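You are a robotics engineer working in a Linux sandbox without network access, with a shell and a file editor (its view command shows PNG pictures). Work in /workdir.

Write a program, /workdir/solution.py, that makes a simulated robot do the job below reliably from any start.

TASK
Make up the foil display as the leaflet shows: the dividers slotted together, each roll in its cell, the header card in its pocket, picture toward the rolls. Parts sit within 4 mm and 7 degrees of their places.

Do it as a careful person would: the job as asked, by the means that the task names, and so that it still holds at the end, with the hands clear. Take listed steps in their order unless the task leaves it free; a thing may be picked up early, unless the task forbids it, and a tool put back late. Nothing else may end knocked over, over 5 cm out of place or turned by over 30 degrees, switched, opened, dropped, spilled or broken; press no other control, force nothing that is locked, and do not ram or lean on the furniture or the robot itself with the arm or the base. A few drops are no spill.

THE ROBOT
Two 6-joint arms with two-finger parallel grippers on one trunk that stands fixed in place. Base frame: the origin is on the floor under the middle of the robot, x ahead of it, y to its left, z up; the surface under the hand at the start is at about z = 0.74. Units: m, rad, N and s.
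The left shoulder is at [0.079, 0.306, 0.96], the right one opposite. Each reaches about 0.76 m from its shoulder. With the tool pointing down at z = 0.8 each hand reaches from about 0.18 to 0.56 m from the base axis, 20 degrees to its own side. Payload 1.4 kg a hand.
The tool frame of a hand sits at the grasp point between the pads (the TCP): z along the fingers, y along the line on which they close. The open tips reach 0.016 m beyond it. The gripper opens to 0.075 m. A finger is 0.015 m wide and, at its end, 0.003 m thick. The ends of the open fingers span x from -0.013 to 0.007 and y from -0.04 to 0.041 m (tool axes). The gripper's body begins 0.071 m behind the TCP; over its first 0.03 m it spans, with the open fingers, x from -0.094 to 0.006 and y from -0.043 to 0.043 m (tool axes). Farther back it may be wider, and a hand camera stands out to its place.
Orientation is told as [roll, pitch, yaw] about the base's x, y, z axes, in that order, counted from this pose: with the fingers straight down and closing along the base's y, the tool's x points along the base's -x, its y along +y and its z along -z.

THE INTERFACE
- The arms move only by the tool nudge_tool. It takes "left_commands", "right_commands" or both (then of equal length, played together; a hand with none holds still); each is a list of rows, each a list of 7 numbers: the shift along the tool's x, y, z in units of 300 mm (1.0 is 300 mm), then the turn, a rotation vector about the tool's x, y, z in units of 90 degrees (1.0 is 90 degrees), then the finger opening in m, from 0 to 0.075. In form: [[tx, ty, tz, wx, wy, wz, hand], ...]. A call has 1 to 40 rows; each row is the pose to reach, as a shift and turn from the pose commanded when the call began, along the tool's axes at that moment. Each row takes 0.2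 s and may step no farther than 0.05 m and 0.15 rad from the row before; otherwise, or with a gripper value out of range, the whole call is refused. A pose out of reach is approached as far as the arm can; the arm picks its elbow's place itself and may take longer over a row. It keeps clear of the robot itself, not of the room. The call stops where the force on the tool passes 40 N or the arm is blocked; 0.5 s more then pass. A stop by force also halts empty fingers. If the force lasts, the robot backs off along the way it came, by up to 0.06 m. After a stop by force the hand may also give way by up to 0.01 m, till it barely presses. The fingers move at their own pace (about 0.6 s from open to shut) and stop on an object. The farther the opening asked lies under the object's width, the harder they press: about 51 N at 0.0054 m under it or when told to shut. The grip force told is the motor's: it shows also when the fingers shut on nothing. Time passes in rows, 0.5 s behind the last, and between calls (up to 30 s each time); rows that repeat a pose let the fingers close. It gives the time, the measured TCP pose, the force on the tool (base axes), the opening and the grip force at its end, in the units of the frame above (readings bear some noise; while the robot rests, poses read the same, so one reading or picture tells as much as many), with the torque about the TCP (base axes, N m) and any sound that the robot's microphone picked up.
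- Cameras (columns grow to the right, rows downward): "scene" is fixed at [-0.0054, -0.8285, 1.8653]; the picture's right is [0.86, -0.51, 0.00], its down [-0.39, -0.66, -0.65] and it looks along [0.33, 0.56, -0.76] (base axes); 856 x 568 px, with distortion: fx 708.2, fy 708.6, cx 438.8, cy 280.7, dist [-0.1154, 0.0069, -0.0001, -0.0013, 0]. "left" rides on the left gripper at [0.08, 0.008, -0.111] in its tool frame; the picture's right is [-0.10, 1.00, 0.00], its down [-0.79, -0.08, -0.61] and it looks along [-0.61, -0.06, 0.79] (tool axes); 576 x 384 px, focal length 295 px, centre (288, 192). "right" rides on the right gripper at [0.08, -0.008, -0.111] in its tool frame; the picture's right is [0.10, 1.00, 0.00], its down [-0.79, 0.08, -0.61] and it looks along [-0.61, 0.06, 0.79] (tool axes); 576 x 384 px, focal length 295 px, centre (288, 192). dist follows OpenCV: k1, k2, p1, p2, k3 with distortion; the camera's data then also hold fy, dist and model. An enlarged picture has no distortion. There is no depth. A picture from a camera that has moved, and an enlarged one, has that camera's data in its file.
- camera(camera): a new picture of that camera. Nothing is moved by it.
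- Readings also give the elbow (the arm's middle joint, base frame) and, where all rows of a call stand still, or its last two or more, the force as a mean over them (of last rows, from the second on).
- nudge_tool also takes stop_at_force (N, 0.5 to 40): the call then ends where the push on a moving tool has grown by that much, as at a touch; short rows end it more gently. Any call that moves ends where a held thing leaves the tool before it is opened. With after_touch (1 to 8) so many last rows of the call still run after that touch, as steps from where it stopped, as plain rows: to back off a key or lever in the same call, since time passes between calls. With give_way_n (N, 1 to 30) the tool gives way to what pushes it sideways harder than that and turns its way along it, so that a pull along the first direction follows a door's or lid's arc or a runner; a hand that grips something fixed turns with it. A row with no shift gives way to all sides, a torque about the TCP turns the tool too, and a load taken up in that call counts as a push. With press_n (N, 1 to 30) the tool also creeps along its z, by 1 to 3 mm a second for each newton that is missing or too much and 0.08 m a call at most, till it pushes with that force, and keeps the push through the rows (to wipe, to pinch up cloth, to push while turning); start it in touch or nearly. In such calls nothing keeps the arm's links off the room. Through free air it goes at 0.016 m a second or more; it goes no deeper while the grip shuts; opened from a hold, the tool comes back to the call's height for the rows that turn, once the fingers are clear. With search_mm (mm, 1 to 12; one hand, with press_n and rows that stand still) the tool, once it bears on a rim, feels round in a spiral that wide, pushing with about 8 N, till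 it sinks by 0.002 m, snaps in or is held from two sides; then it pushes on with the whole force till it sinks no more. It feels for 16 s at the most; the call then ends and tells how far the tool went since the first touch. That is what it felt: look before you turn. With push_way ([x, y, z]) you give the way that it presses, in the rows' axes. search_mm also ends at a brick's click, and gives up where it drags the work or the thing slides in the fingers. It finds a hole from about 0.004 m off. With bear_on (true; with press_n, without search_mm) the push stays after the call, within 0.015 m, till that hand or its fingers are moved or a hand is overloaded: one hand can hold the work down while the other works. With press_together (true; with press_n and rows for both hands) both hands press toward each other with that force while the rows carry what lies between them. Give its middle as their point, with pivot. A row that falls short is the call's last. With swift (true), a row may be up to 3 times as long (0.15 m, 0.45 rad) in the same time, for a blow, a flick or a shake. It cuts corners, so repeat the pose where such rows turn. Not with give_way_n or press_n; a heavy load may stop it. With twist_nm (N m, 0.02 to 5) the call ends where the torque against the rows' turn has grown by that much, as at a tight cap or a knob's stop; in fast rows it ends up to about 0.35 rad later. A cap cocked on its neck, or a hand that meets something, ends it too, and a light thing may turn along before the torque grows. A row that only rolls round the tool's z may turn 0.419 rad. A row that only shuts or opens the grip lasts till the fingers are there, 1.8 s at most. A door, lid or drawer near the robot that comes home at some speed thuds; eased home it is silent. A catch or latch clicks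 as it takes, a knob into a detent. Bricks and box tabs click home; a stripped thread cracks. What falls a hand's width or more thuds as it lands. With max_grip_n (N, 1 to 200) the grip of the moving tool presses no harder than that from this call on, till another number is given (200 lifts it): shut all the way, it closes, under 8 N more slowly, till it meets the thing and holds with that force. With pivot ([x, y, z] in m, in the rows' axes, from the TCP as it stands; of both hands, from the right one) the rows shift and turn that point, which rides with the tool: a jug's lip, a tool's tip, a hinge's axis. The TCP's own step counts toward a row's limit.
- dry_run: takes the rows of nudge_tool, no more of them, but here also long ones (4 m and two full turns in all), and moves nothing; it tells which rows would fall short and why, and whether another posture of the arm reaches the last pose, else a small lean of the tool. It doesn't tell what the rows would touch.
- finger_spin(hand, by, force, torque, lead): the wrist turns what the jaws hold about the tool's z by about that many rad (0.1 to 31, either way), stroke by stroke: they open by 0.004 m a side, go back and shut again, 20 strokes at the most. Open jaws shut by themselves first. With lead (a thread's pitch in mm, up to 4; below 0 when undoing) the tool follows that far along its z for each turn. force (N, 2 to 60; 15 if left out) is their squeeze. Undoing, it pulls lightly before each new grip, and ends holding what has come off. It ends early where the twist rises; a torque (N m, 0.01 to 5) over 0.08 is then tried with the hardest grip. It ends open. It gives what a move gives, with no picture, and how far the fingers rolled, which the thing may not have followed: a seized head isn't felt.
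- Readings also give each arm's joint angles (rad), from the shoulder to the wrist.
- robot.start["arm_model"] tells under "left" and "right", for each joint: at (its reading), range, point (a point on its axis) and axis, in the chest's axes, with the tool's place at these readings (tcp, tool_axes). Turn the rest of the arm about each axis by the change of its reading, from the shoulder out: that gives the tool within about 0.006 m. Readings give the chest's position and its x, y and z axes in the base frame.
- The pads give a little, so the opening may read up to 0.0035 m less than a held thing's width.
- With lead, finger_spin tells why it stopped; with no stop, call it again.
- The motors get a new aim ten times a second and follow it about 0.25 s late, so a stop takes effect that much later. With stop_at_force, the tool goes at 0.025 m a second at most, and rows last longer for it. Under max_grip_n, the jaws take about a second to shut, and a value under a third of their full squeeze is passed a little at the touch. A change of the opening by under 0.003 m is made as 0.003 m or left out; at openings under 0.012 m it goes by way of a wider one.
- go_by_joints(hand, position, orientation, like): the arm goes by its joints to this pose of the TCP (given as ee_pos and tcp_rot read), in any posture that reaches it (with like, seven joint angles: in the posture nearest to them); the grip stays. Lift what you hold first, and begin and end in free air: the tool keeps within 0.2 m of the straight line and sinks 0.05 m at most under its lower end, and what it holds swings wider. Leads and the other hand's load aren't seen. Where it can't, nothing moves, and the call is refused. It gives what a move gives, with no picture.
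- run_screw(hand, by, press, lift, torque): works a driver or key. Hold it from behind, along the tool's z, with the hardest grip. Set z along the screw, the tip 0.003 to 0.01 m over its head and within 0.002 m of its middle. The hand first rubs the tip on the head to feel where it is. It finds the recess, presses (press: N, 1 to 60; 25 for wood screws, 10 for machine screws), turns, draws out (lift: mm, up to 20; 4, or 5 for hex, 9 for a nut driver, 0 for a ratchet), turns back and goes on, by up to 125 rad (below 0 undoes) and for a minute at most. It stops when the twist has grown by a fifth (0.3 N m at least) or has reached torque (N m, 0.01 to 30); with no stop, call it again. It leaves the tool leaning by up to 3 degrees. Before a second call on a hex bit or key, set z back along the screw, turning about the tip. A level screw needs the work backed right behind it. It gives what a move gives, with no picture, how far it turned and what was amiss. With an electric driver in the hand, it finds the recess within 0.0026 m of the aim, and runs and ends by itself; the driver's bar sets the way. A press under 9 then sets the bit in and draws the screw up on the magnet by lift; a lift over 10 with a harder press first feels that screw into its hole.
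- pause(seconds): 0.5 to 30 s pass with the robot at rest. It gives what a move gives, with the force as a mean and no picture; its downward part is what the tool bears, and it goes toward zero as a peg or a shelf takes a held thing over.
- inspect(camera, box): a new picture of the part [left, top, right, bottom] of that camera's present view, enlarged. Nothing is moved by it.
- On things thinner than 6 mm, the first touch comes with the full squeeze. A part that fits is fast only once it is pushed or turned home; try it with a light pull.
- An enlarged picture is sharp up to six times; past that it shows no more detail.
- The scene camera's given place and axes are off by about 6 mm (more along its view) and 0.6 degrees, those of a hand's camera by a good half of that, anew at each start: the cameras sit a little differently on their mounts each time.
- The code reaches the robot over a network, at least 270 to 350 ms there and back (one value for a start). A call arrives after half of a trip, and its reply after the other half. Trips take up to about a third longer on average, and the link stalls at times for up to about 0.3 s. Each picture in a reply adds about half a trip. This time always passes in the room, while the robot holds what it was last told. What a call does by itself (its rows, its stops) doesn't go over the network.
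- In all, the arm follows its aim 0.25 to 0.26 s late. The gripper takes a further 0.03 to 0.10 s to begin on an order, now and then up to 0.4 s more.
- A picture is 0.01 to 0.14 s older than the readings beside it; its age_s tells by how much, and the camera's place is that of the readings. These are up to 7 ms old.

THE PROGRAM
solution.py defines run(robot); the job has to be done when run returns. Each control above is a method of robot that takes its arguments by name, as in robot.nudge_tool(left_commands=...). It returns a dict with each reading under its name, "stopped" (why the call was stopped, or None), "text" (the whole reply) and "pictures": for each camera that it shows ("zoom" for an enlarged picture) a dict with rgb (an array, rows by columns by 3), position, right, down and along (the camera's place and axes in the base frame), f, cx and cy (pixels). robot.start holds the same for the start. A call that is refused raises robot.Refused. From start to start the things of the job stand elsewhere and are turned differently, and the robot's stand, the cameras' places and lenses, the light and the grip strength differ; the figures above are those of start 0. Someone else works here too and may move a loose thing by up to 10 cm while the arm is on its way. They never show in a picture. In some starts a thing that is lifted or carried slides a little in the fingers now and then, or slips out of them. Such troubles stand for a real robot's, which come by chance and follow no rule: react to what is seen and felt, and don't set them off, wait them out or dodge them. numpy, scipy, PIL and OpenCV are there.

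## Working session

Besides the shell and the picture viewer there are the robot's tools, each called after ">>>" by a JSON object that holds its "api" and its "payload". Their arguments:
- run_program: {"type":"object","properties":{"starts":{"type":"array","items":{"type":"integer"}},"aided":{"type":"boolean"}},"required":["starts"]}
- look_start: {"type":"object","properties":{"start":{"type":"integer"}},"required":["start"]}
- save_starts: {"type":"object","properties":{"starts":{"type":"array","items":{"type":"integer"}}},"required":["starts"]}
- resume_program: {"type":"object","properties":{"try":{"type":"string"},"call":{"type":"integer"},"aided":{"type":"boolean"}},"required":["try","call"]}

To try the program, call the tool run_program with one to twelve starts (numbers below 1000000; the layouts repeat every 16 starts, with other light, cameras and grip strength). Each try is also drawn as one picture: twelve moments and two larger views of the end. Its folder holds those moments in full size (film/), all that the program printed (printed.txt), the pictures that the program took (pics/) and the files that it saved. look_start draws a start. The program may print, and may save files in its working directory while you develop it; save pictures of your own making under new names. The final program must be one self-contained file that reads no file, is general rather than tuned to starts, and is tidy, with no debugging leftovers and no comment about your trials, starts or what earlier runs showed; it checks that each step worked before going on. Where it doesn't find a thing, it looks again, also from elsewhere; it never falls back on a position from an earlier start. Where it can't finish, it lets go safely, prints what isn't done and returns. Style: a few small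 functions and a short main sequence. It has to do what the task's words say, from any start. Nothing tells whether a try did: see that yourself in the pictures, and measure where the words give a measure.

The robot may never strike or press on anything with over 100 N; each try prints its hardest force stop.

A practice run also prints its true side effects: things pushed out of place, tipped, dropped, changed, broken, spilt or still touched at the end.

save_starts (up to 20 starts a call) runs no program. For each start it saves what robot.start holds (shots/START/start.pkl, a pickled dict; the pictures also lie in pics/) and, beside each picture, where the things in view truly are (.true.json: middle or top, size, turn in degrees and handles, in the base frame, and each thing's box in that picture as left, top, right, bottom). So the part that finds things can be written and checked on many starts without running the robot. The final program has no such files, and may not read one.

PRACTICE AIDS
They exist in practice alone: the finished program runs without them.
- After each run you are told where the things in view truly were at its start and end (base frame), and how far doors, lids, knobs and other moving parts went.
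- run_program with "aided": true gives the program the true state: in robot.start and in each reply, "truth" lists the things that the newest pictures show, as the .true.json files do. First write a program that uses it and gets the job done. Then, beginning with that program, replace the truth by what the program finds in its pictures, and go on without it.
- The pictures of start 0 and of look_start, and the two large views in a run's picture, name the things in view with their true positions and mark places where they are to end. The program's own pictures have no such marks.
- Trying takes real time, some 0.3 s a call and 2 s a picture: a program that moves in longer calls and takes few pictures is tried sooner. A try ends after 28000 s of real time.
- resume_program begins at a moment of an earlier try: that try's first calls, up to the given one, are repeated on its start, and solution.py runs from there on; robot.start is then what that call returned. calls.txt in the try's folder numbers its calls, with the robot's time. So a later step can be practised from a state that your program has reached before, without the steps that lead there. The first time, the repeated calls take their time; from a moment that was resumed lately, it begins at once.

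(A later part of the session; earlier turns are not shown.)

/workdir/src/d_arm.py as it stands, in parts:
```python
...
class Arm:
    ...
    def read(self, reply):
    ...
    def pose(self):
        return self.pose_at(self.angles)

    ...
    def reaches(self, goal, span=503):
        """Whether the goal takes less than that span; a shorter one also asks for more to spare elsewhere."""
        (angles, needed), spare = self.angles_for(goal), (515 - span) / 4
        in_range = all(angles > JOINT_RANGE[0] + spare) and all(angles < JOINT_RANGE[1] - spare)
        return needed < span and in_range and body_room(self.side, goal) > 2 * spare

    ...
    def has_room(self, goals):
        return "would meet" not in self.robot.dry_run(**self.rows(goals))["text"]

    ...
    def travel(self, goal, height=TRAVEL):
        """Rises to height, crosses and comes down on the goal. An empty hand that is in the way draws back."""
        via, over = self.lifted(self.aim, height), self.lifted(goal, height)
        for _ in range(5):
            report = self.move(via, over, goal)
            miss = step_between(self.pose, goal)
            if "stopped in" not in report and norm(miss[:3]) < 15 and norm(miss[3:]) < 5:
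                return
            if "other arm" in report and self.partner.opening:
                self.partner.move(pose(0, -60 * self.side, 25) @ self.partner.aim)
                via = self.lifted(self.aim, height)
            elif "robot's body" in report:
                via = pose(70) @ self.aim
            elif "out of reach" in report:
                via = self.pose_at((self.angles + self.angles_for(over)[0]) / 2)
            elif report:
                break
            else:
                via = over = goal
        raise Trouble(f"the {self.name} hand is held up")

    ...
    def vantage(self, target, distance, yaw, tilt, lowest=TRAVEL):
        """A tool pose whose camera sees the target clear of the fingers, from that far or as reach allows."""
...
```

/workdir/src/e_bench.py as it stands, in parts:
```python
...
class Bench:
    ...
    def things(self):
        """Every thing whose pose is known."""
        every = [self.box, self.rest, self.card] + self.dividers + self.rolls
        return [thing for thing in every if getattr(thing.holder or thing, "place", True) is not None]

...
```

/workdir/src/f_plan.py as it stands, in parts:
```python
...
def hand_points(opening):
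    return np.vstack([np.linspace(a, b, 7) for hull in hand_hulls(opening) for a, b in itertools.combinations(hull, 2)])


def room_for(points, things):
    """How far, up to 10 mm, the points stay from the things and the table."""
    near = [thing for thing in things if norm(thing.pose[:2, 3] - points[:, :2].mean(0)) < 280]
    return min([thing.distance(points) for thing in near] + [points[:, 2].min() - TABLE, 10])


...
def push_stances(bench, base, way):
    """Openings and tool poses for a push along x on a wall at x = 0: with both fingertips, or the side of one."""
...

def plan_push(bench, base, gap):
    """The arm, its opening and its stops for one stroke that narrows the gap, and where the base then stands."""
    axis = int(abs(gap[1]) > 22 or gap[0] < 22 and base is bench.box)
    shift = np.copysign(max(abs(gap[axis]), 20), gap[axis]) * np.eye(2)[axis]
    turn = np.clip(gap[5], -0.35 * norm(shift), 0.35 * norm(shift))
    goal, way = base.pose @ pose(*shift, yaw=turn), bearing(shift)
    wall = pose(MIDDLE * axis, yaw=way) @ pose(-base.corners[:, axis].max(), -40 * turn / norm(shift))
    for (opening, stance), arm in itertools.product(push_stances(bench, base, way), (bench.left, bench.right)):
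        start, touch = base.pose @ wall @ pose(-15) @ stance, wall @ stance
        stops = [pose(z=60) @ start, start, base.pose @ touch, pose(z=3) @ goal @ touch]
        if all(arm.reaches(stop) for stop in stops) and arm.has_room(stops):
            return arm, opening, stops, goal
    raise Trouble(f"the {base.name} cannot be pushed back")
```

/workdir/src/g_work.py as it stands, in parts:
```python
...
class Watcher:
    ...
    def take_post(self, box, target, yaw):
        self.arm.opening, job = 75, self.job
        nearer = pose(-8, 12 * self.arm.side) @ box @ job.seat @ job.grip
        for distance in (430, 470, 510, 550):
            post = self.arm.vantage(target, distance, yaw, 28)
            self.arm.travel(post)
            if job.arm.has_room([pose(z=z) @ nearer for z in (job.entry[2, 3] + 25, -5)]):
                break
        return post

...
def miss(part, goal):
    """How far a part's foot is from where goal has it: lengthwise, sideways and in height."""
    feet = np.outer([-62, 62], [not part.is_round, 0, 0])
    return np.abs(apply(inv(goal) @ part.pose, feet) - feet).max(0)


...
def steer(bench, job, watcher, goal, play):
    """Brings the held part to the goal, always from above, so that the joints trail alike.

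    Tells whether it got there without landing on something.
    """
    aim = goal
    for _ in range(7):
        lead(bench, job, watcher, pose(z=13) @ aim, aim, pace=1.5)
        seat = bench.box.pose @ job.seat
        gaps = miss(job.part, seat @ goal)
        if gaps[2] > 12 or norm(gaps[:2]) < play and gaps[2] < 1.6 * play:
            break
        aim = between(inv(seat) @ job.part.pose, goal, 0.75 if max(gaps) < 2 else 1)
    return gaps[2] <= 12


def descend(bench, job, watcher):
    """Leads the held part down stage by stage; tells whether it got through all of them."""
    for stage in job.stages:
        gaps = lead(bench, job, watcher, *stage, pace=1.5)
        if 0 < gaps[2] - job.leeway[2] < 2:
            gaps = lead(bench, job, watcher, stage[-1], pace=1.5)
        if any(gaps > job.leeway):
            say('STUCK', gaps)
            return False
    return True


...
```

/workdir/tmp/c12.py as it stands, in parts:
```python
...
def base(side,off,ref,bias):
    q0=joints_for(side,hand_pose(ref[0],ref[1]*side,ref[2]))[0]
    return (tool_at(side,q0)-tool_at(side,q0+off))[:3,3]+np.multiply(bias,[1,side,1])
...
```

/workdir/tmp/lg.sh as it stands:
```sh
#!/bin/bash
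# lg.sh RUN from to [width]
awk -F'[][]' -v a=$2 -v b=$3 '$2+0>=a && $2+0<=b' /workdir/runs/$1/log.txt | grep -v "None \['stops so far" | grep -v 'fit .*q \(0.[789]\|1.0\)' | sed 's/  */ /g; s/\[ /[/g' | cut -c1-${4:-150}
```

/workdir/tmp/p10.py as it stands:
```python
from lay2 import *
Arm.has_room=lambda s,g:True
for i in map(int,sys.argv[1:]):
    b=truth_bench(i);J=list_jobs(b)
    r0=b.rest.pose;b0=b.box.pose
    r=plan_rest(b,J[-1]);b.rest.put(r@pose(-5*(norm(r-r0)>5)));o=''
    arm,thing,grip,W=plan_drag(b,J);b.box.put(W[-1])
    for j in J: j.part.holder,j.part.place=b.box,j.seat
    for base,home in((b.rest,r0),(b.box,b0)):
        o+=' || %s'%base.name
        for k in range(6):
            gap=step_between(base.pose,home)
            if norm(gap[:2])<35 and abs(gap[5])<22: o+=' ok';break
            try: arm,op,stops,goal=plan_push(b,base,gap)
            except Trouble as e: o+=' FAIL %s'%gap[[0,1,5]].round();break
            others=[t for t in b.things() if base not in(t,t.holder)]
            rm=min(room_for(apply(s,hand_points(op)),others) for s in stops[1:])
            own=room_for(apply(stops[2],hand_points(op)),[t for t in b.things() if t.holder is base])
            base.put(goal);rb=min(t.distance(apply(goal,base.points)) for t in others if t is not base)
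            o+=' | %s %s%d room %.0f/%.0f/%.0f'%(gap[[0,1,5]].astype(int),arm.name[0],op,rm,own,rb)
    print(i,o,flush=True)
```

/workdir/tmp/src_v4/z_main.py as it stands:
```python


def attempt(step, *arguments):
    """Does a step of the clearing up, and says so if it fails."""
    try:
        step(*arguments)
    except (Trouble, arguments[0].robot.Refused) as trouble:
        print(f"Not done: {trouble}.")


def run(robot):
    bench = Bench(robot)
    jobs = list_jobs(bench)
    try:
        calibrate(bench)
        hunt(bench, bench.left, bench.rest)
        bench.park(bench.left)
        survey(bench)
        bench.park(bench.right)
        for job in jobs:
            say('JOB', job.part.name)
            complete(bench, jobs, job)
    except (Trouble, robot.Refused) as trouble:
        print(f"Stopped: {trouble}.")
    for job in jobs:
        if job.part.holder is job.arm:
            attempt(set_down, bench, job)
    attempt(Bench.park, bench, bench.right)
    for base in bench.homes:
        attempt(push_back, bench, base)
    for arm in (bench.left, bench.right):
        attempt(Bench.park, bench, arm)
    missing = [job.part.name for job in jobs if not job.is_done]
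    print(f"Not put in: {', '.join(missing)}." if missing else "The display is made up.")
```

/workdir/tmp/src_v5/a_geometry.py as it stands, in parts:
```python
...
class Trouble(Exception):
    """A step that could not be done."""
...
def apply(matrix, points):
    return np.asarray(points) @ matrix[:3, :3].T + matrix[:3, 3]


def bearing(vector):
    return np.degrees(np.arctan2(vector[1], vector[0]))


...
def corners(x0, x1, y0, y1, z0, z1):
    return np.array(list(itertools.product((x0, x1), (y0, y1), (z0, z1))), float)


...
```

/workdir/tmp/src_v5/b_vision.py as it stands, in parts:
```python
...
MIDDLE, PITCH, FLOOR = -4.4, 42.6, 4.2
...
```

```bash
cd /workdir; python3 - <<'E'
def sub(f,a,b):
    s=open(f).read();assert s.count(a)==1,(f,a,s.count(a));open(f,'w').write(s.replace(a,b))
G='src/g_work.py'
sub(G,'''        for distance in (430, 470, 510, 550):
            post = self.arm.vantage(target, distance, yaw, 28)
''','''        for distance, outward in ((430, 0), (430, 15), (430, 30), (470, 30)):
            post = self.arm.vantage(target, distance, yaw - outward * self.arm.side, 28)
''')
sub(G,'''    """How far a part's foot is from where goal has it: lengthwise, sideways and in height."""
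    feet = np.outer([-62, 62], [not part.is_round, 0, 0])
    return np.abs(apply(inv(goal) @ part.pose, feet) - feet).max(0)
''','''    """How far a part's foot is from where goal has it: lengthwise, sideways, above and below."""
    feet = np.outer([-62, 62], [not part.is_round, 0, 0])
    offsets = apply(inv(goal) @ part.pose, feet) - feet
    return np.r_[np.abs(offsets[:, :2]).max(0), offsets[:, 2].max(), -offsets[:, 2].min()]
''')
sub(G,'norm(gaps[:2]) < play and gaps[2] < 1.6 * play','norm(gaps[:2]) < play and max(gaps[2:]) < 1.6 * play')
sub(G,'if any(gaps > job.leeway):','if any(gaps[:3] > job.leeway):')
sub('src/d_arm.py','norm(miss[:3]) < 15 and norm(miss[3:]) < 5','norm(miss[:3]) < (15 if report else 25) and norm(miss[3:]) < 6')
s=open('src/f_plan.py').read()
a=s.index('def plan_push(')
s=s[:a]+'''def strokes(bench, base, gap):
    """The pushes that would narrow the gap, the best first: the base's new pose, the opening and the tool's stops."""
    sideways = abs(gap[1]) > 22 or gap[0] < 22 and base is bench.box
    for axis, aside in itertools.product((1, 0) if sideways else (0,), (0, -10, 10, -20, 20)):
        shift = np.copysign(max(abs(gap[axis]), 20), gap[axis]) * np.eye(2)[axis]
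        turn = np.clip(gap[5], -0.35 * norm(shift), 0.35 * norm(shift))
        goal, way = base.pose @ pose(*shift, yaw=turn), bearing(shift)
        wall = pose(MIDDLE * axis, yaw=way) @ pose(-base.corners[:, axis].max(), aside - 40 * turn / norm(shift))
        for opening, stance in push_stances(bench, base, way):
            start, touch = base.pose @ wall @ pose(-15) @ stance, wall @ stance
            yield goal, opening, [pose(z=60) @ start, start, base.pose @ touch, pose(z=3) @ goal @ touch]


def plan_push(bench, base, gap):
    """A stroke that meets nothing else, the header card least of all, and the arm for it."""
    others = [thing for thing in bench.things() if base not in (thing, thing.holder) or thing is bench.card]
    for (goal, opening, stops), arm in itertools.product(strokes(bench, base, gap), (bench.left, bench.right)):
        if all(arm.reaches(stop) for stop in stops):
            room = min(room_for(apply(stop, hand_points(opening)), others) for stop in stops[:3])
            loose = [thing for thing in others if thing.holder is not base]
            passes = room_for(apply(goal @ pose(z=10), base.points), loose) > 5
            if room > (8 if base is bench.box else 4) and passes and arm.has_room(stops):
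                return arm, opening, stops, goal
    raise Trouble(f"the {base.name} cannot be pushed back")
'''
open('src/f_plan.py','w').write(s)
E
./mk.sh; cd tmp; sed -i "s/own=room_for(apply(stops\[2\],hand_points(op)),\[t for t in b.things() if t.holder is base\])/own=room_for(apply(stops[2],hand_points(op)),[t for t in b.things() if t.holder is base]);asd=apply(inv(base.pose),apply(stops[2],[0,0,16]))[:2].round()/; s/o+=' | %s %s%d room %.0f\/%.0f\/%.0f'%(gap\[\[0,1,5\]\].astype(int),arm.name\[0\],op,rm,own,rb)/o+=' | %s %s%d at%s t%.0f room %.0f\/%.0f\/%.0f'%(gap[[0,1,5]].astype(int),arm.name[0],op,asd,np.degrees(np.arccos(-stops[2][2,2])),rm,own,rb)/" p10.py; (python3 p10.py 0 1 2 3 4 5 6 7 > p9a.out &); python3 p10.py 8 9 10 11 12 13 14 15 | sed 's/.*|| box//'; sleep 5; sed 's/.*|| box//' p9a.out; grep -c FAIL p9a.out
```

```text
 | [ 43 -38 -24] l50 at[-10.  74.] t45 room 10/4/136 | [ 42  10 -11] l6 at[-80.  11.] t21 room 10/5/124 ok
 | [ 64 -92 -45] l50 at[-10.  74.] t45 room 10/4/157 | [ 54  34 -12] r50 at[-18. -74.] t45 room 10/5/112 | [53 11  0] l50 at[-78.   0.] t25 room 10/-4/120 ok
 | [  49 -105  -55] l50 at[-10.  74.] t45 room 10/4/142 | [ 39  29 -18] r50 at[-18. -74.] t45 room 10/5/100 | [38  7 -7] l50 at[-78.   8.] t45 room 10/4/112 ok
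 | [ 64 -27 -34] l50 at[-10.  74.] t45 room 10/4/118 | [ 63  10 -25] l50 at[-78.  14.] t35 room 10/1/97 ok
 | [ 41 -30 -24] l50 at[-10.  74.] t45 room 10/4/189 | [ 40   7 -14] l50 at[-78.  14.] t25 room 10/-5/186 ok
 | [ 86 -54 -50] l50 at[-10.  73.] t45 room 10/4/127 | [ 81  28 -30] r50 at[-18. -74.] t45 room 10/5/97 | [ 80  13 -21] l50 at[-78.  10.] t25 room 10/-5/87 ok
 | [ 191 -146  -40] l50 at[-14.  74.] t45 room 10/4/171 | [146 123   0] r50 at[ -4. -74.] t45 room 10/4/47 | [146   0   0] l50 at[-78.   0.] t45 room 10/4/47 ok
 | [   7 -102  -45] l50 at[-10.  74.] t45 room 10/4/185 ok
 | [ 14 -76 -15] l50 at[-7. 74.] t45 room 10/4/174 ok
 | [ 67 -88 -50] l50 at[-10.  74.] t45 room 10/4/130 | [ 58  35 -18] r50 at[-18. -74.] t45 room 10/5/84 | [56 12 -6] l50 at[-78.   5.] t45 room 10/4/98 ok
 | [ 81 -63 -45] l50 at[-10.  74.] t45 room 10/4/126 | [ 75  30 -22] r50 at[-18. -74.] t45 room 10/5/89 | [ 73  13 -12] l50 at[-78.   7.] t25 room 10/-6/91 ok
 | [ 45 -22  -9] l50 at[-10.  73.] t45 room 10/4/55 | [45  6 -2] l50 at[-78.   2.] t45 room 10/4/50 ok
 | [ 70 -48 -40] l50 at[-10.  74.] t45 room 10/4/107 | [ 67  20 -23] l6 at[-80.  14.] t21 room 10/5/95 ok
 | [ 87 -29 -20] l50 at[-10.  74.] t45 room 10/4/72 | [86 15 -9] l50 at[-78.   5.] t45 room 10/4/62 ok
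 | [ 47 -43 -24] l50 at[-10.  74.] t45 room 10/4/125 | [45 12 -9] l6 at[-80.   9.] t21 room 10/5/135 ok
 | [ 44 -37 -24] l50 at[-10.  74.] t45 room 10/4/132 | [ 43  10 -11] l6 at[-80.  11.] t21 room 10/5/119 ok
0
```

```bash
cd /workdir; tmp/lg.sh 043_start33 128 185 130 | grep -E 'lead|STUCK|JOB|grasp'; for r in runs/039* runs/040* runs/042_start36 runs/043*; do echo -n "$(basename $r): "; grep -B1 STUCK $r/log.txt | grep lead | sed 's/  */ /g; s/\[ /[/g' | grep -v header | awk '{printf "%s%s@%s ", $3,($3=="divider"?$4:""),$5}'; echo; done
```

```text
[128] lead divider 3 60 [-4. -3.4 4.7 -0.4 0. -0.1] grip [-1.4 -0.2 3.2 -0.2 0.1 -0. ] F 0.2
[131] lead divider 3 60 [-0.6 -1.2 0.6 -0.2 -0. 0.3] grip [-1.4 -0.3 3.3 -0.3 0. -0.1] F -0.3
[134] lead divider 3 45 [0.8 -0.8 -0.3 0. -0.3 0.3] grip [-1.4 -0.5 3.4 -0.3 0.1 -0.1] F 1.7
[137] lead divider 3 45 [1.8 0.7 -0. -0.1 -0.4 0.1] grip [-1.4 -0.6 3.4 -0.4 0.1 -0.2] F 1.4
[140] lead divider 3 45 [1.2 1.1 -0. -0.1 -0.3 0.2] grip [-1.4 -0.6 3.2 -0.5 0.1 -0.1] F 0.6
[143] lead divider 3 45 [0.7 0.9 0.8 0.4 -0. 0.1] grip [-1.6 -0.6 3.3 -0.5 0.1 -0.1] F 1.0
[146] lead divider 3 46 [0.5 -0.2 0.2 0. -0.1 0. ] grip [-1.5 -0.7 3.3 -0.6 -0. -0.1] F 1.2
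[149] lead divider 3 22 [0.9 -3.6 -1.2 -0.6 -0.3 0. ] grip [-1.3 -0.7 3.3 -0.4 0. -0.4] F 1.5
[152] lead divider 3 10 [0.5 -3.9 9.8 -0.5 -0.5 -0.1] grip [-1.2 -0.6 3.5 -0.3 0.1 -0.4] F 15.8
[152] STUCK [0.5 4. 10.3]
[156] lead divider 3 60 [-0.2 -0.4 1.7 -0.4 -0.1 -0.3] grip [-1.1 -0.5 3.3 -0.4 0.2 -0.2] F 0.6
[159] lead divider 3 45 [0.4 -0.6 0.9 -0.2 -0.2 0.2] grip [-1.2 -0.7 3.4 -0.5 0.2 -0.1] F 1.9
[162] lead divider 3 22 [0.9 -3. 0.5 -0.1 -1. 0.5] grip [-1.4 -0.7 3.8 -0.5 0.1 -0.5] F 0.3
[165] lead divider 3 10 [0.3 -3.3 9.8 -0.8 -0.2 0. ] grip [-1.4 -1. 4.1 -0.7 0. -0.4] F 13.6
[165] STUCK [0.3 3.3 10. ]
[169] lead divider 3 60 [0.7 -0.1 1.5 -0.5 -0.5 -0.1] grip [-0.6 -0.6 3.2 -0.5 0.2 -0.3] F 1.4
[172] lead divider 3 45 [0.3 0.3 1.4 -0.3 -0.3 0.1] grip [-0.7 -0.7 3.2 -0.6 0.4 -0.1] F 2.2
[175] lead divider 3 22 [1.1 -1.4 -2. 0. -0.8 0.3] grip [-1.2 -0.7 3.1 -0.7 0.2 -0.2] F -0.3
[178] lead divider 3 10 [0.3 -0.6 1.7 0.1 0.1 0.3] grip [-1.4 -0.8 4.2 -0.8 0. -0.4] F -0.2
[181] lead divider 3 -1 [-0.5 0.3 1.9 0.3 0.3 0.3] grip [-1.3 -1.1 4.3 -0.8 -0.2 -0.4] F 3.9
[185] JOB divider 4
039_start25: 
039_start28: orange@30 
039_start29: 
039_start30: 
039_start31: 
039_start32: divider3@22 divider3@22 gold@30 gold@21 black@30 
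040_start30: 
040_start31: 
040_start33: green@30 
040_start34: 
040_start36: 
040_start38: 
040_start41: green@30 
040_start43: 
042_start36: 
043_start30: orange@30 
043_start31: 
043_start33: divider3@10 divider3@10 silver@30 
043_start38: 
043_start42: orange@30 purple@30 green@30 
```

```bash
cd /workdir && ls && wc -l src/*.py && cat mk.sh && cat dev/hook.py
```

```text
__pycache__
dev
mk.sh
pics
runs
shots
solution.py
src
start0
tmp
   75 src/a_geometry.py
  293 src/b_vision.py
  118 src/c_search.py
  209 src/d_arm.py
  150 src/e_bench.py
  300 src/f_plan.py
  276 src/g_work.py
   49 src/h_job.py
   31 src/z_main.py
 1501 total
#!/bin/bash
cat /workdir/src/[a-y]_*.py ${1:-/workdir/src/z_main.py} /workdir/dev/hook.py > /workdir/solution.py
python3 -m py_compile /workdir/solution.py

# ---- development hooks
import pickle, time, traceback
np.set_printoptions(precision=1,suppress=True,linewidth=200)
_LOG=[];_TXT=open('log.txt','w');_STATE={'call':0,'truth':{}}
def say(*a):
    print('[%d]'%_STATE['call'],*a,file=_TXT,flush=True)
class _Robot:
    def __init__(s,r): s.r=r;s.start=r.start;s.Refused=r.Refused
    def __getattr__(s,n):
        f=getattr(s.r,n)
        def g(**k):
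            _snap();o=f(**k);_STATE['call']+=1
            if o.get('truth'): _STATE['truth']=o['truth']
            if n in('camera','inspect') and 'arms' in _STATE:
                p=list(o['pictures'].values())[0];a=_STATE['arms'][k['camera']]
                d=step_between(a.reading@a._m0,camera_pose(p))
                if norm(d)>2.5: say('  drift',d)
            if 'clock' in o: _STATE['reply']=o
            odd=[l for l in o['text'].split('\n') if n=='nudge_tool' and not l.startswith(('clock','left_','right_','chest','left joints','right joints','stops so far'))]
            if odd or o.get('stopped'): say('TEXT',o.get('stopped'),odd)
            return o
        return g
_View_init=View.__init__
def _vi(s,picture,camera,hulls):
    _View_init(s,picture,camera,hulls);s.id=len(_LOG)
    _LOG.append(dict(rgb=cv2.imencode('.jpg',picture['rgb'],[cv2.IMWRITE_JPEG_QUALITY,97,cv2.IMWRITE_JPEG_SAMPLING_FACTOR,cv2.IMWRITE_JPEG_SAMPLING_FACTOR_444])[1],f=picture['f'],cx=picture['cx'],cy=picture['cy'],camera=camera,hulls=hulls,truth=_STATE['truth'],call=_STATE['call'],fits=[]))
View.__init__=_vi
_fit=fit
def fit(views,group,guess,doubt,others=(),**k):
    t=time.time();w,q=_fit(views,group,guess,doubt,others,**k)
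    say('fit',group[0][0].name,[v.id for v in views],'q %.2f'%q,'moved',step_between(guess,w),'%.1fs'%(time.time()-t))
    _LOG[views[0].id]['fits'].append(dict(views=[(v.id,v.camera) for v in views],group=[(b.name,p) for b,p in group],guess=guess,doubt=doubt,others=[(b.name,p) for b,p in others],where=w,q=q))
    return w,q
_search=search
def search(*a):
    w,s=_search(*a);say('search',a[1][0][0].name,a[0].id,'%.2f'%s,w[:2,3],'%.0f'%bearing(w[:,0]));return w,s
_solve=solve_offsets
def solve_offsets(bench,sightings,mounts,tips):
    t=time.time();m=_solve(bench,sightings,mounts,tips)
    if len(tips)==2:
        say('calib miss %.1f n %d %.1fs'%(m,len(sightings),time.time()-t),'box',bench.box.pose[:2,3],'%.1f'%bearing(bench.box.pose[:,0]))
        for a in mounts: say('   ',a.name,a.offsets,'mount',(a.mount-mounts[a])[:3,3],step_between(mounts[a],a.mount)[3:])
        pickle.dump(([(a.name,q,s) for a,q,s in sightings],{a.name:m for a,m in mounts.items()},{a.name:t for a,t in tips.items()}),open('calib.pkl','wb'))
    return m
_run=run
def run(robot):
    try: _run(_Robot(robot))
    except Exception: say(traceback.format_exc());print(traceback.format_exc()[-700:])
    finally: _snap();pickle.dump(_SNAPS,open('states.pkl','wb'));pickle.dump(_LOG,open('views.pkl','wb'));_TXT.close()
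_follow=Arm.follow
def _fo(s,goals,**k):
    j0=s.joints.copy();o=_follow(s,goals,**k);m=step_between(goals[-1],s.pose)
    if norm(m[:3])>12 or norm(m[3:])>3.5 or _STATE.get('verbose'):
        j,sp=s.angles_for(goals[-1])
        say('  mv',s.name[0],len(goals),'to',goals[-1][:3,3],'miss',s.pose[:3,3]-goals[-1][:3,3],'dj',s.joints-j,'span %.0f'%sp,'F',np.array(_STATE['reply'][s.name+'_ft_force']),'w %.1f'%s.width,*(['j',j] if norm(m[:3])>8 else []))
    return o
Arm.follow=_fo
_Arm_init=Arm.__init__
def _ai(s,robot,name):
    _Arm_init(s,robot,name);s._m0=s.mount.copy();_STATE.setdefault('arms',{})[name]=s
Arm.__init__=_ai
# state snapshots for resuming
_SNAPS={}
def _snap():
    b=_STATE.get('bench');J=_STATE.get('jobs')
    if b is None or J is None: return
    T=[b.box,b.rest,b.card]+b.dividers+b.rolls
    _SNAPS[_STATE['call']]=dict(arms={a.name:(a.offsets.copy(),a.mount.copy(),a.slack,a.opening,a.command) for a in(b.left,b.right)},
        things={t.name:(t.holder and t.holder.name,t.place) for t in T},jobs=[(j.grip,j.is_done) for j in J],homes={k.name:v for k,v in b.homes.items()})
def restore(robot,run,call):
    st=dict(robot.start);st['pictures']={n:robot.r.camera(camera=n)['pictures'][n] for n in('left','right')};robot.start=st
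    b=Bench(robot);J=list_jobs(b);s=pickle.load(open(f'/workdir/runs/{run}/states.pkl','rb'))[call];_STATE['call']=call+2
    T={t.name:t for t in [b.box,b.rest,b.card,b.left,b.right]+b.dividers+b.rolls}
    for a in(b.left,b.right): o,a.mount,a.slack,a.opening,a.command=s['arms'][a.name];a.set_offsets(o)
    for n,(h,p) in s['things'].items(): T[n].holder,T[n].place=T.get(h),p
    for j,(g,d) in zip(J,s['jobs']): j.grip,j.is_done=g,d
    b.homes={T[k]:v for k,v in s.get('homes',{}).items()}
    return b,J
_list_jobs=list_jobs
def list_jobs(b):
    _STATE['bench']=b;_STATE['jobs']=_list_jobs(b);return _STATE['jobs']
def truth(*names):
    return [(t['name'][:9],np.round(np.array(t['centre'])*1e3),t['yaw'],t['tilt']) for t in _STATE['truth'] if any(n in t['name'] for n in names)]
def restore_old(robot,run,done):
    st=dict(robot.start);st['pictures']={n:robot.r.camera(camera=n)['pictures'][n] for n in('left','right')};robot.start=st
    b=Bench(robot);J=list_jobs(b);S,M,F=pickle.load(open(f'/workdir/runs/{run}/calib.pkl','rb'));A={'left':b.left,'right':b.right}
    S=[(A[n],q,s) for n,q,s in S];b.box.put(levelled(tool_at(S[0][0].side,S[0][1])@M[S[0][0].name]@S[0][2]))
    solve_offsets(b,S,{A[n]:m for n,m in M.items()},{A[n]:m for n,m in F.items()})
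    for j in J[:done]: j.is_done=True;j.part.holder,j.part.place=b.box,j.seat
    return b,J
```

```bash
cd /workdir && cat src/a_geometry.py src/b_vision.py
```

```text
"""Makes up the foil display: dividers, rolls, header card.

The hand cameras find each thing by fitting a block model of it to the edges in
the picture. One hand carries a part while the other looks on, and the part is
steered into its seat as both cameras see it against the box.
Lengths are in mm, angles in degrees, and poses are 4 x 4 matrices.
"""
import heapq
import itertools

import cv2
import numpy as np
from numpy.linalg import inv, norm
from scipy.optimize import least_squares
from scipy.spatial.transform import Rotation

TABLE = 740.0


class Trouble(Exception):
    """A step that could not be done."""


# ---------------------------------------------------------------- geometry

def rigid(axes, place):
    matrix = np.eye(4)
    matrix[:3, :3], matrix[:3, 3] = axes, place
    return matrix


def pose(x=0, y=0, z=0, yaw=0, pitch=0, roll=0):
    turn = Rotation.from_euler("xyz", [roll, pitch, yaw], degrees=True)
    return rigid(turn.as_matrix(), [x, y, z])


def from_step(step):
    """The pose for a shift and a rotation vector."""
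    return rigid(Rotation.from_rotvec(step[3:], degrees=True).as_matrix(), step[:3])


def step_between(a, b):
    """The shift and rotation vector from a to b, along a's axes."""
    change = inv(a) @ b
    return np.r_[change[:3, 3], Rotation.from_matrix(change[:3, :3]).as_rotvec(degrees=True)]


def between(a, b, share):
    return a @ from_step(share * step_between(a, b))


def apply(matrix, points):
    return np.asarray(points) @ matrix[:3, :3].T + matrix[:3, 3]


def bearing(vector):
    return np.degrees(np.arctan2(vector[1], vector[0]))


def levelled(where):
    """The pose set flat on the table."""
    return pose(*where[:2, 3], TABLE, bearing(where[:, 0]))


def corners(x0, x1, y0, y1, z0, z1):
    return np.array(list(itertools.product((x0, x1), (y0, y1), (z0, z1))), float)


DOWN = pose(pitch=180)


def hand_pose(x, y, z, yaw=0, tilt=0):
    """A tool pose with the fingers down, tilted so that they point toward yaw."""
    return pose(x, y, z, yaw, -tilt) @ DOWN


# ---------------------------------------------------------------- shapes

# The colour of each paint on top faces and on upright faces. The rolls come in the leaflet's order.
PAINTS = {
    "table": ((85, 115, 90), (85, 115, 90)),
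    "maroon": ((115, 55, 58), (57, 33, 25)),
    "cream": ((165, 165, 140), (96, 99, 80)),
    "wood": ((135, 124, 79), (66, 60, 33)),
    "ring": ((130, 108, 66), (130, 108, 66)),
    "hole": ((35, 25, 12), (35, 25, 12)),
    "gold": ((121, 107, 37), (80, 80, 22)),
    "silver": ((163, 166, 156), (108, 110, 102)),
    "orange": ((116, 66, 22), (80, 48, 8)),
    "red": ((142, 30, 24), (75, 18, 14)),
    "pink": ((132, 91, 94), (90, 64, 65)),
    "purple": ((71, 44, 90), (42, 25, 55)),
    "blue": ((29, 67, 135), (12, 45, 80)),
    "green": ((25, 105, 40), (12, 65, 22)),
    "black": ((26, 27, 22), (10, 14, 10)),
}


def features(rgb):
    """Log colour, and a fourth channel that tells the green mat from warm things."""
    log = np.log(np.asarray(rgb, np.float32) + 8)
    return np.concatenate([log, 3 * np.clip(log[..., 1:2] - log[..., :1], 0, 0.17)], -1)


LOOKS = features(list(PAINTS.values()))
COLOURS = list(PAINTS)[-9:]


class Body:
    """A rigid thing of painted blocks (paint, x0, x1, y0, y1, z0, z1), or of upright cylinders."""

    def __init__(self, name, blocks, is_round=False):
        self.name, self.is_round = name, is_round
        self.paint = np.array([list(PAINTS).index(block[0]) for block in blocks])
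        spans = np.sort(np.reshape([block[1:] for block in blocks], (-1, 3, 2)).astype(float))
        self.low, self.high = spans[..., 0], spans[..., 1]
        self.corners = corners(*np.c_[self.low.min(0), self.high.max(0)].ravel())
        self.middle = self.corners.mean(0)
        self.points, self.tangents = self.rims() if is_round else self.block_edges()
        self.holder, self.place = None, None

    @property
    def pose(self):
        """Its pose in the base frame; place counts from the body or arm that holds it."""
        return self.place if self.holder is None else self.holder.pose @ self.place

    def put(self, where, holder=None):
        self.holder = holder
        self.place = where if holder is None else inv(holder.pose) @ where

    def block_edges(self):
        points, tangents = [], []
        for low, high in zip(self.low, self.high):
            for axis, ends in itertools.product(range(3), itertools.product((0.0, 1.0), repeat=2)):
                count = round((high - low)[axis] / 4)
                for share in (np.arange(count) + 0.5) / max(count, 1):
                    points.append(low + np.insert(ends, axis, share) * (high - low))
                    tangents.append(np.eye(3)[axis])
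        return np.array(points), np.array(tangents)

    def rims(self):
        points = []
        for (radius, _, top), bottom in zip(self.high, self.low[:, 2]):
            angles = np.linspace(0, 2 * np.pi, round(2.5 * radius), endpoint=False)
            points += [(radius * np.cos(angle), radius * np.sin(angle), z) for angle in angles for z in (bottom, top)]
        return np.array(points), np.cross([0, 0, 1], points) / norm(np.array(points)[:, :2], axis=1, keepdims=True)

    def edges(self, eye):
        """Points on its edges, with a cylinder's outline as seen from eye, and their directions."""
        if not self.is_round:
            return self.points, self.tangents
        radius, _, height = self.high[0]
        half = np.arccos(min(1, radius / norm(eye[:2])))
        outline = [(radius * np.cos(angle), radius * np.sin(angle), z)
                   for angle in np.arctan2(eye[1], eye[0]) + np.array([-half, half])
                   for z in np.arange(2, height, 3)]
        upward = np.tile([0, 0, 1], (len(outline), 1))
        return np.vstack([self.points, outline]), np.vstack([self.tangents, upward])

    def cast(self, eye, rays):
        """For rays in its own frame: how far each goes, the paint hit and whether on a side."""
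        rays = np.where(np.abs(rays) < 1e-9, 1e-9, rays)[:, None]
        first, second = (self.low - eye) / rays, (self.high - eye) / rays
        enter, leave = np.minimum(first, second), np.maximum(first, second)
        if self.is_round:
            square = (rays[..., :2] ** 2).sum(2)
            nearest = -(rays[..., :2] @ eye[:2]) / square
            inside = nearest ** 2 - (eye[:2] @ eye[:2] - self.high[:, 0] ** 2) / square
            half = np.sign(inside) * np.sqrt(np.abs(inside))
            enter[..., :2], leave[..., :2] = (nearest - half)[..., None], (nearest + half)[..., None]
        depth = enter.max(2)
        depth[(depth >= leave.min(2)) | (depth < 0)] = np.inf
        ray, block = np.arange(len(depth)), depth.argmin(1)
        return depth[ray, block], self.paint[block], enter[ray, block].argmax(1) != 2

    def distance(self, points):
        """How far the nearest of these points (base frame) is from it."""
        local = apply(inv(self.pose), points)[:, None]
        outside = np.maximum(self.low - local, local - self.high)
        if self.is_round:
            outside[..., 0], outside[..., 1] = norm(local[..., :2], axis=2) - self.high[:, 0], -np.inf
        return (norm(np.maximum(outside, 0), axis=2) + np.minimum(outside.max(2), 0)).min()


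MIDDLE, PITCH, FLOOR = -4.4, 42.6, 4.2


def make_box():
    """x runs from its front to the pocket, y to its left."""
    blocks = [("maroon", -71, -67.2, -66.5, 66.5, 0, 36), ("maroon", 58.5, 62.4, -62.7, 62.7, 0, 36),
              ("maroon", 67.3, 71.1, -62.7, 62.7, 0, 43.5), ("cream", -67.2, 58.5, -62.7, 62.7, 0, FLOOR)]
    for side in (-1, 1):
        blocks.append(("maroon", -67.2, 71, side * 62.7, side * 66.5, 0, 36))
        for x, way in itertools.product((MIDDLE - PITCH / 2, MIDDLE + PITCH / 2), (-1, 1)):
            blocks.append(("cream", x + 2 * way, x + 5 * way, side * 58.7, side * 62.7, FLOOR, 34))
    return Body("box", blocks)


def make_rest():
    """x runs from the first divider to the header card."""
    walls = [-110] + [x + way for x in range(-90, 91, 45) for way in (-2, 2)] + [110]
    lands = [("wood", x0, x1, -50, 50, 6, 18) for x0, x1 in zip(walls[::2], walls[1::2])]
    return Body("rest", lands + [("wood", -110, 110, -50, 50, 0, 6)])


def make_divider(name, slots_up):
    solid, slotted = ((0, 20), (20, 40)) if slots_up else ((20, 40), (0, 20))
    teeth = [("cream", x0, x1, -1.5, 1.5, *slotted) for x0, x1 in ((-62, -23), (-19.6, 19.6), (23, 62))]
    return Body(name, teeth + [("cream", -62, 62, -1.5, 1.5, *solid)])


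def make_card():
    """Its picture faces -y."""
    return Body("header card", [("maroon", -61.5, 61.5, -1.5, -1.2, 0, 150),
                                ("cream", -61.5, 61.5, -1.2, 1.5, 0, 150)])


def make_roll(colour):
    tubes = ((colour, 18.4, 1.2), (colour, 17.2, 0.04), ("ring", 9.5, 0.02), ("hole", 7.2, 0))
    return Body(colour + " roll", [(paint, -r, r, -r, r, inset, 64 - inset) for paint, r, inset in tubes], True)


# ---------------------------------------------------------------- seeing

class View:
    """A picture with its camera's pose; free marks the pixels that no hand covers."""

    def __init__(self, picture, camera, hulls):
        self.camera, self.focal = camera, picture["f"]
        self.centre = np.array([picture["cx"], picture["cy"]]) - 0.5
        self.rgb = cv2.GaussianBlur(picture["rgb"].astype(np.float32), (0, 0), 0.7)
        self.features = features(self.rgb)
        self.free = np.ones(self.rgb.shape[:2], np.float32)
        for hull in hulls:
            seen = apply(inv(camera), hull)
            if seen[:, 2].min() > 10:
                cv2.fillConvexPoly(self.free, cv2.convexHull(np.int32(self.pixels(seen))), 0)

    def pixels(self, seen):
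        return self.focal * seen[..., :2] / np.maximum(seen[..., 2:], 1) + self.centre

    def rays(self, pixels):
        flat = (pixels - self.centre) / self.focal
        return np.concatenate([flat, np.ones_like(flat[..., :1])], -1)


def sample(image, pixels):
    return cv2.remap(image, pixels.astype(np.float32), None, cv2.INTER_LINEAR)


def render(camera, rays, scene):
    """Depth, paint and side along rays of a camera, for a scene of (body, pose) on the table."""
    nearest = [np.full(len(rays), np.inf), np.zeros(len(rays), int), np.zeros(len(rays), int)]
    for body, where in scene:
        local = inv(where) @ camera
        hit = body.cast(local[:3, 3], rays @ local[:3, :3].T)
        closer = hit[0] < nearest[0]
        nearest = [np.where(closer, new, old) for new, old in zip(hit, nearest)]
    return nearest


def edge_weights(contrast, by_hue):
    """The mix of the features that should rise across edges of that contrast."""
    on_mat = np.abs(contrast[:, 3:]) > 0.4
    grey = contrast[:, :3].mean(1, keepdims=True)
    hue = contrast[:, :3] - grey
    is_vivid = norm(hue, axis=1, keepdims=True) > 0.25
    colour = hue + 0.4 * grey * ~(is_vivid & (by_hue | on_mat))
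    colour *= (is_vivid | ~on_mat) / norm(colour, axis=1, keepdims=True)
    return np.c_[colour, np.sign(contrast[:, 3:]) * on_mat]


def visible_edges(view, group, where, others):
    """The edge points of a group of bodies that the view should show.

    Gives the points, their pixels, their normals, the weights by which to find them, and
    which of them part two paints and so are sure to show in any light.
    """
    local = inv(view.camera) @ where
    points, tangents = [], []
    for body, place in group:
        own_points, own_tangents = body.edges(inv(local @ place)[:3, 3])
        points.append(apply(place, own_points))
        tangents.append(own_tangents @ place[:3, :3].T)
    points, tangents = np.vstack(points), np.vstack(tangents)
    scene = [(body, where @ place) for body, place in group] + others
    seen = apply(local, points)
    pixels = view.pixels(seen)
    along = view.pixels(apply(local, points + tangents)) - pixels
    keep = sample(view.free, pixels[None])[0] > 0.99
    keep &= norm(along, axis=1) * seen[:, 2] > 0.25 * view.focal
    keep[keep] = render(view.camera, seen[keep], scene)[0] > 0.998
    points, pixels, along = points[keep], pixels[keep], along[keep]
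    normals = along[:, ::-1] * [1, -1] / norm(along, axis=1, keepdims=True)
    before, after = (tuple(render(view.camera, view.rays(pixels + way * normals), scene)[1:]) for way in (-1.2, 1.2))
    contrast = LOOKS[after] - LOOKS[before]
    keep = norm(contrast, axis=1) > 0.22
    mirrors = [(paint == list(PAINTS).index("silver")) & (side == 1) for paint, side in (before, after)]
    sure = (before[0] != after[0]) & ~mirrors[0] & ~mirrors[1]
    return points[keep], pixels[keep], normals[keep], edge_weights(contrast[keep], group[0][0].is_round), sure[keep]


def match_edges(view, pixels, normals, weights, reach):
    """How far along its normal each edge is found, and whether it is found at all."""
    steps = np.arange(-reach - 2, reach + 2.1, 0.5)
    line = pixels[:, None] + steps[:, None] * normals[:, None]
    profile = (sample(view.features, line) * weights[:, None]).sum(2)
    profile[sample(view.free, line) < 0.99] = np.nan
    rise = profile[:, 4:] - profile[:, :-4]
    peaks = np.where((rise[:, 1:-1] >= rise[:, :-2]) & (rise[:, 1:-1] > rise[:, 2:]), rise[:, 1:-1], 0)
    best = (np.minimum(peaks, 0.35) * np.exp(-0.8 * (steps[3:-3] / reach) ** 2)).argmax(1)
    offsets, near = steps[3:-3][best], np.arange(-2.5, 2.6, 0.5)
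    for _ in range(2):
        rgb = sample(view.rgb, pixels[:, None] + (offsets[:, None] + near)[..., None] * normals[:, None])
        jump = rgb[:, -2] - rgb[:, 1]
        slope = np.maximum((np.diff(rgb, axis=1) * jump[:, None]).sum(2), 0) ** 2 + 1e-9
        offsets = offsets + (slope * (near[1:] - 0.25)).sum(1) / slope.sum(1)
    return offsets, peaks[np.arange(len(best)), best] > 0.06


def fit_edges(views, group, start, guess, doubt, others, reaches):
    """Moves a group from start till its edges lie on the pictures'; gives the pose and the share that do.

    doubt is how far the pose may be from guess, along and about each of its axes.
    """
    where, prior, share = start, np.diag(1.0 / np.square(doubt)), 0
    for reach in reaches:
        found, counts, expected = [], [], 0
        for view in views:
            points, pixels, normals, weights, sure = visible_edges(view, group, where, others)
            if len(points):
                offsets, ok = match_edges(view, pixels, normals, weights, reach)
                found.append((view, points[ok], pixels[ok] + (offsets[:, None] * normals)[ok], normals[ok]))
                worth = np.where(sure, 1, 0.15)
                counts.append(worth[ok])
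                expected += worth.sum()
        if expected < 15:
            return where, 0
        for scale in np.maximum(0.6, reach * 0.5 * 0.7 ** np.arange(6)):
            slopes, misses, leeway = [], [], []
            for view, points, targets, normals in found:
                local = inv(view.camera) @ where
                seen = apply(local, points)
                slope = np.c_[normals, -(normals * seen[:, :2]).sum(1) / seen[:, 2]]
                slope = slope * view.focal / seen[:, 2:] @ local[:3, :3]
                slopes.append(np.c_[slope, np.radians(np.cross(points, slope))])
                misses.append(((targets - view.pixels(seen)) * normals).sum(1))
                leeway.append(np.maximum(1.2, 0.7 * view.focal / seen[:, 2]))
            slopes, misses = np.vstack(slopes), np.concatenate(misses)
            weighted = slopes.T * 0.2 / (max(1, scale) * (1 + (misses / scale) ** 2)) ** 2
            pull = weighted @ misses + prior @ step_between(where, guess)
            where = where @ from_step(np.linalg.solve(weighted @ slopes + prior, pull))
        share = (np.abs(misses) < np.concatenate(leeway)) @ np.concatenate(counts) / expected
    return where, share


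def fit(views, group, guess, doubt, others=(), enough=0.75, tries=8):
    """The best of several edge fits, begun around the guess and around the best so far."""
    random, best, best_share = np.random.default_rng(0), guess, 0
    for attempt in range(tries):
        start = (best if attempt % 2 else guess) @ from_step(random.normal(0, doubt) * 0.5 * (attempt > 0))
        where, share = fit_edges(views, group, start, guess, doubt, list(others), (20, 12, 7, 4, 3))
        if share > best_share:
            best, best_share = where, share
        if best_share > enough:
            break
    return best, best_share
```

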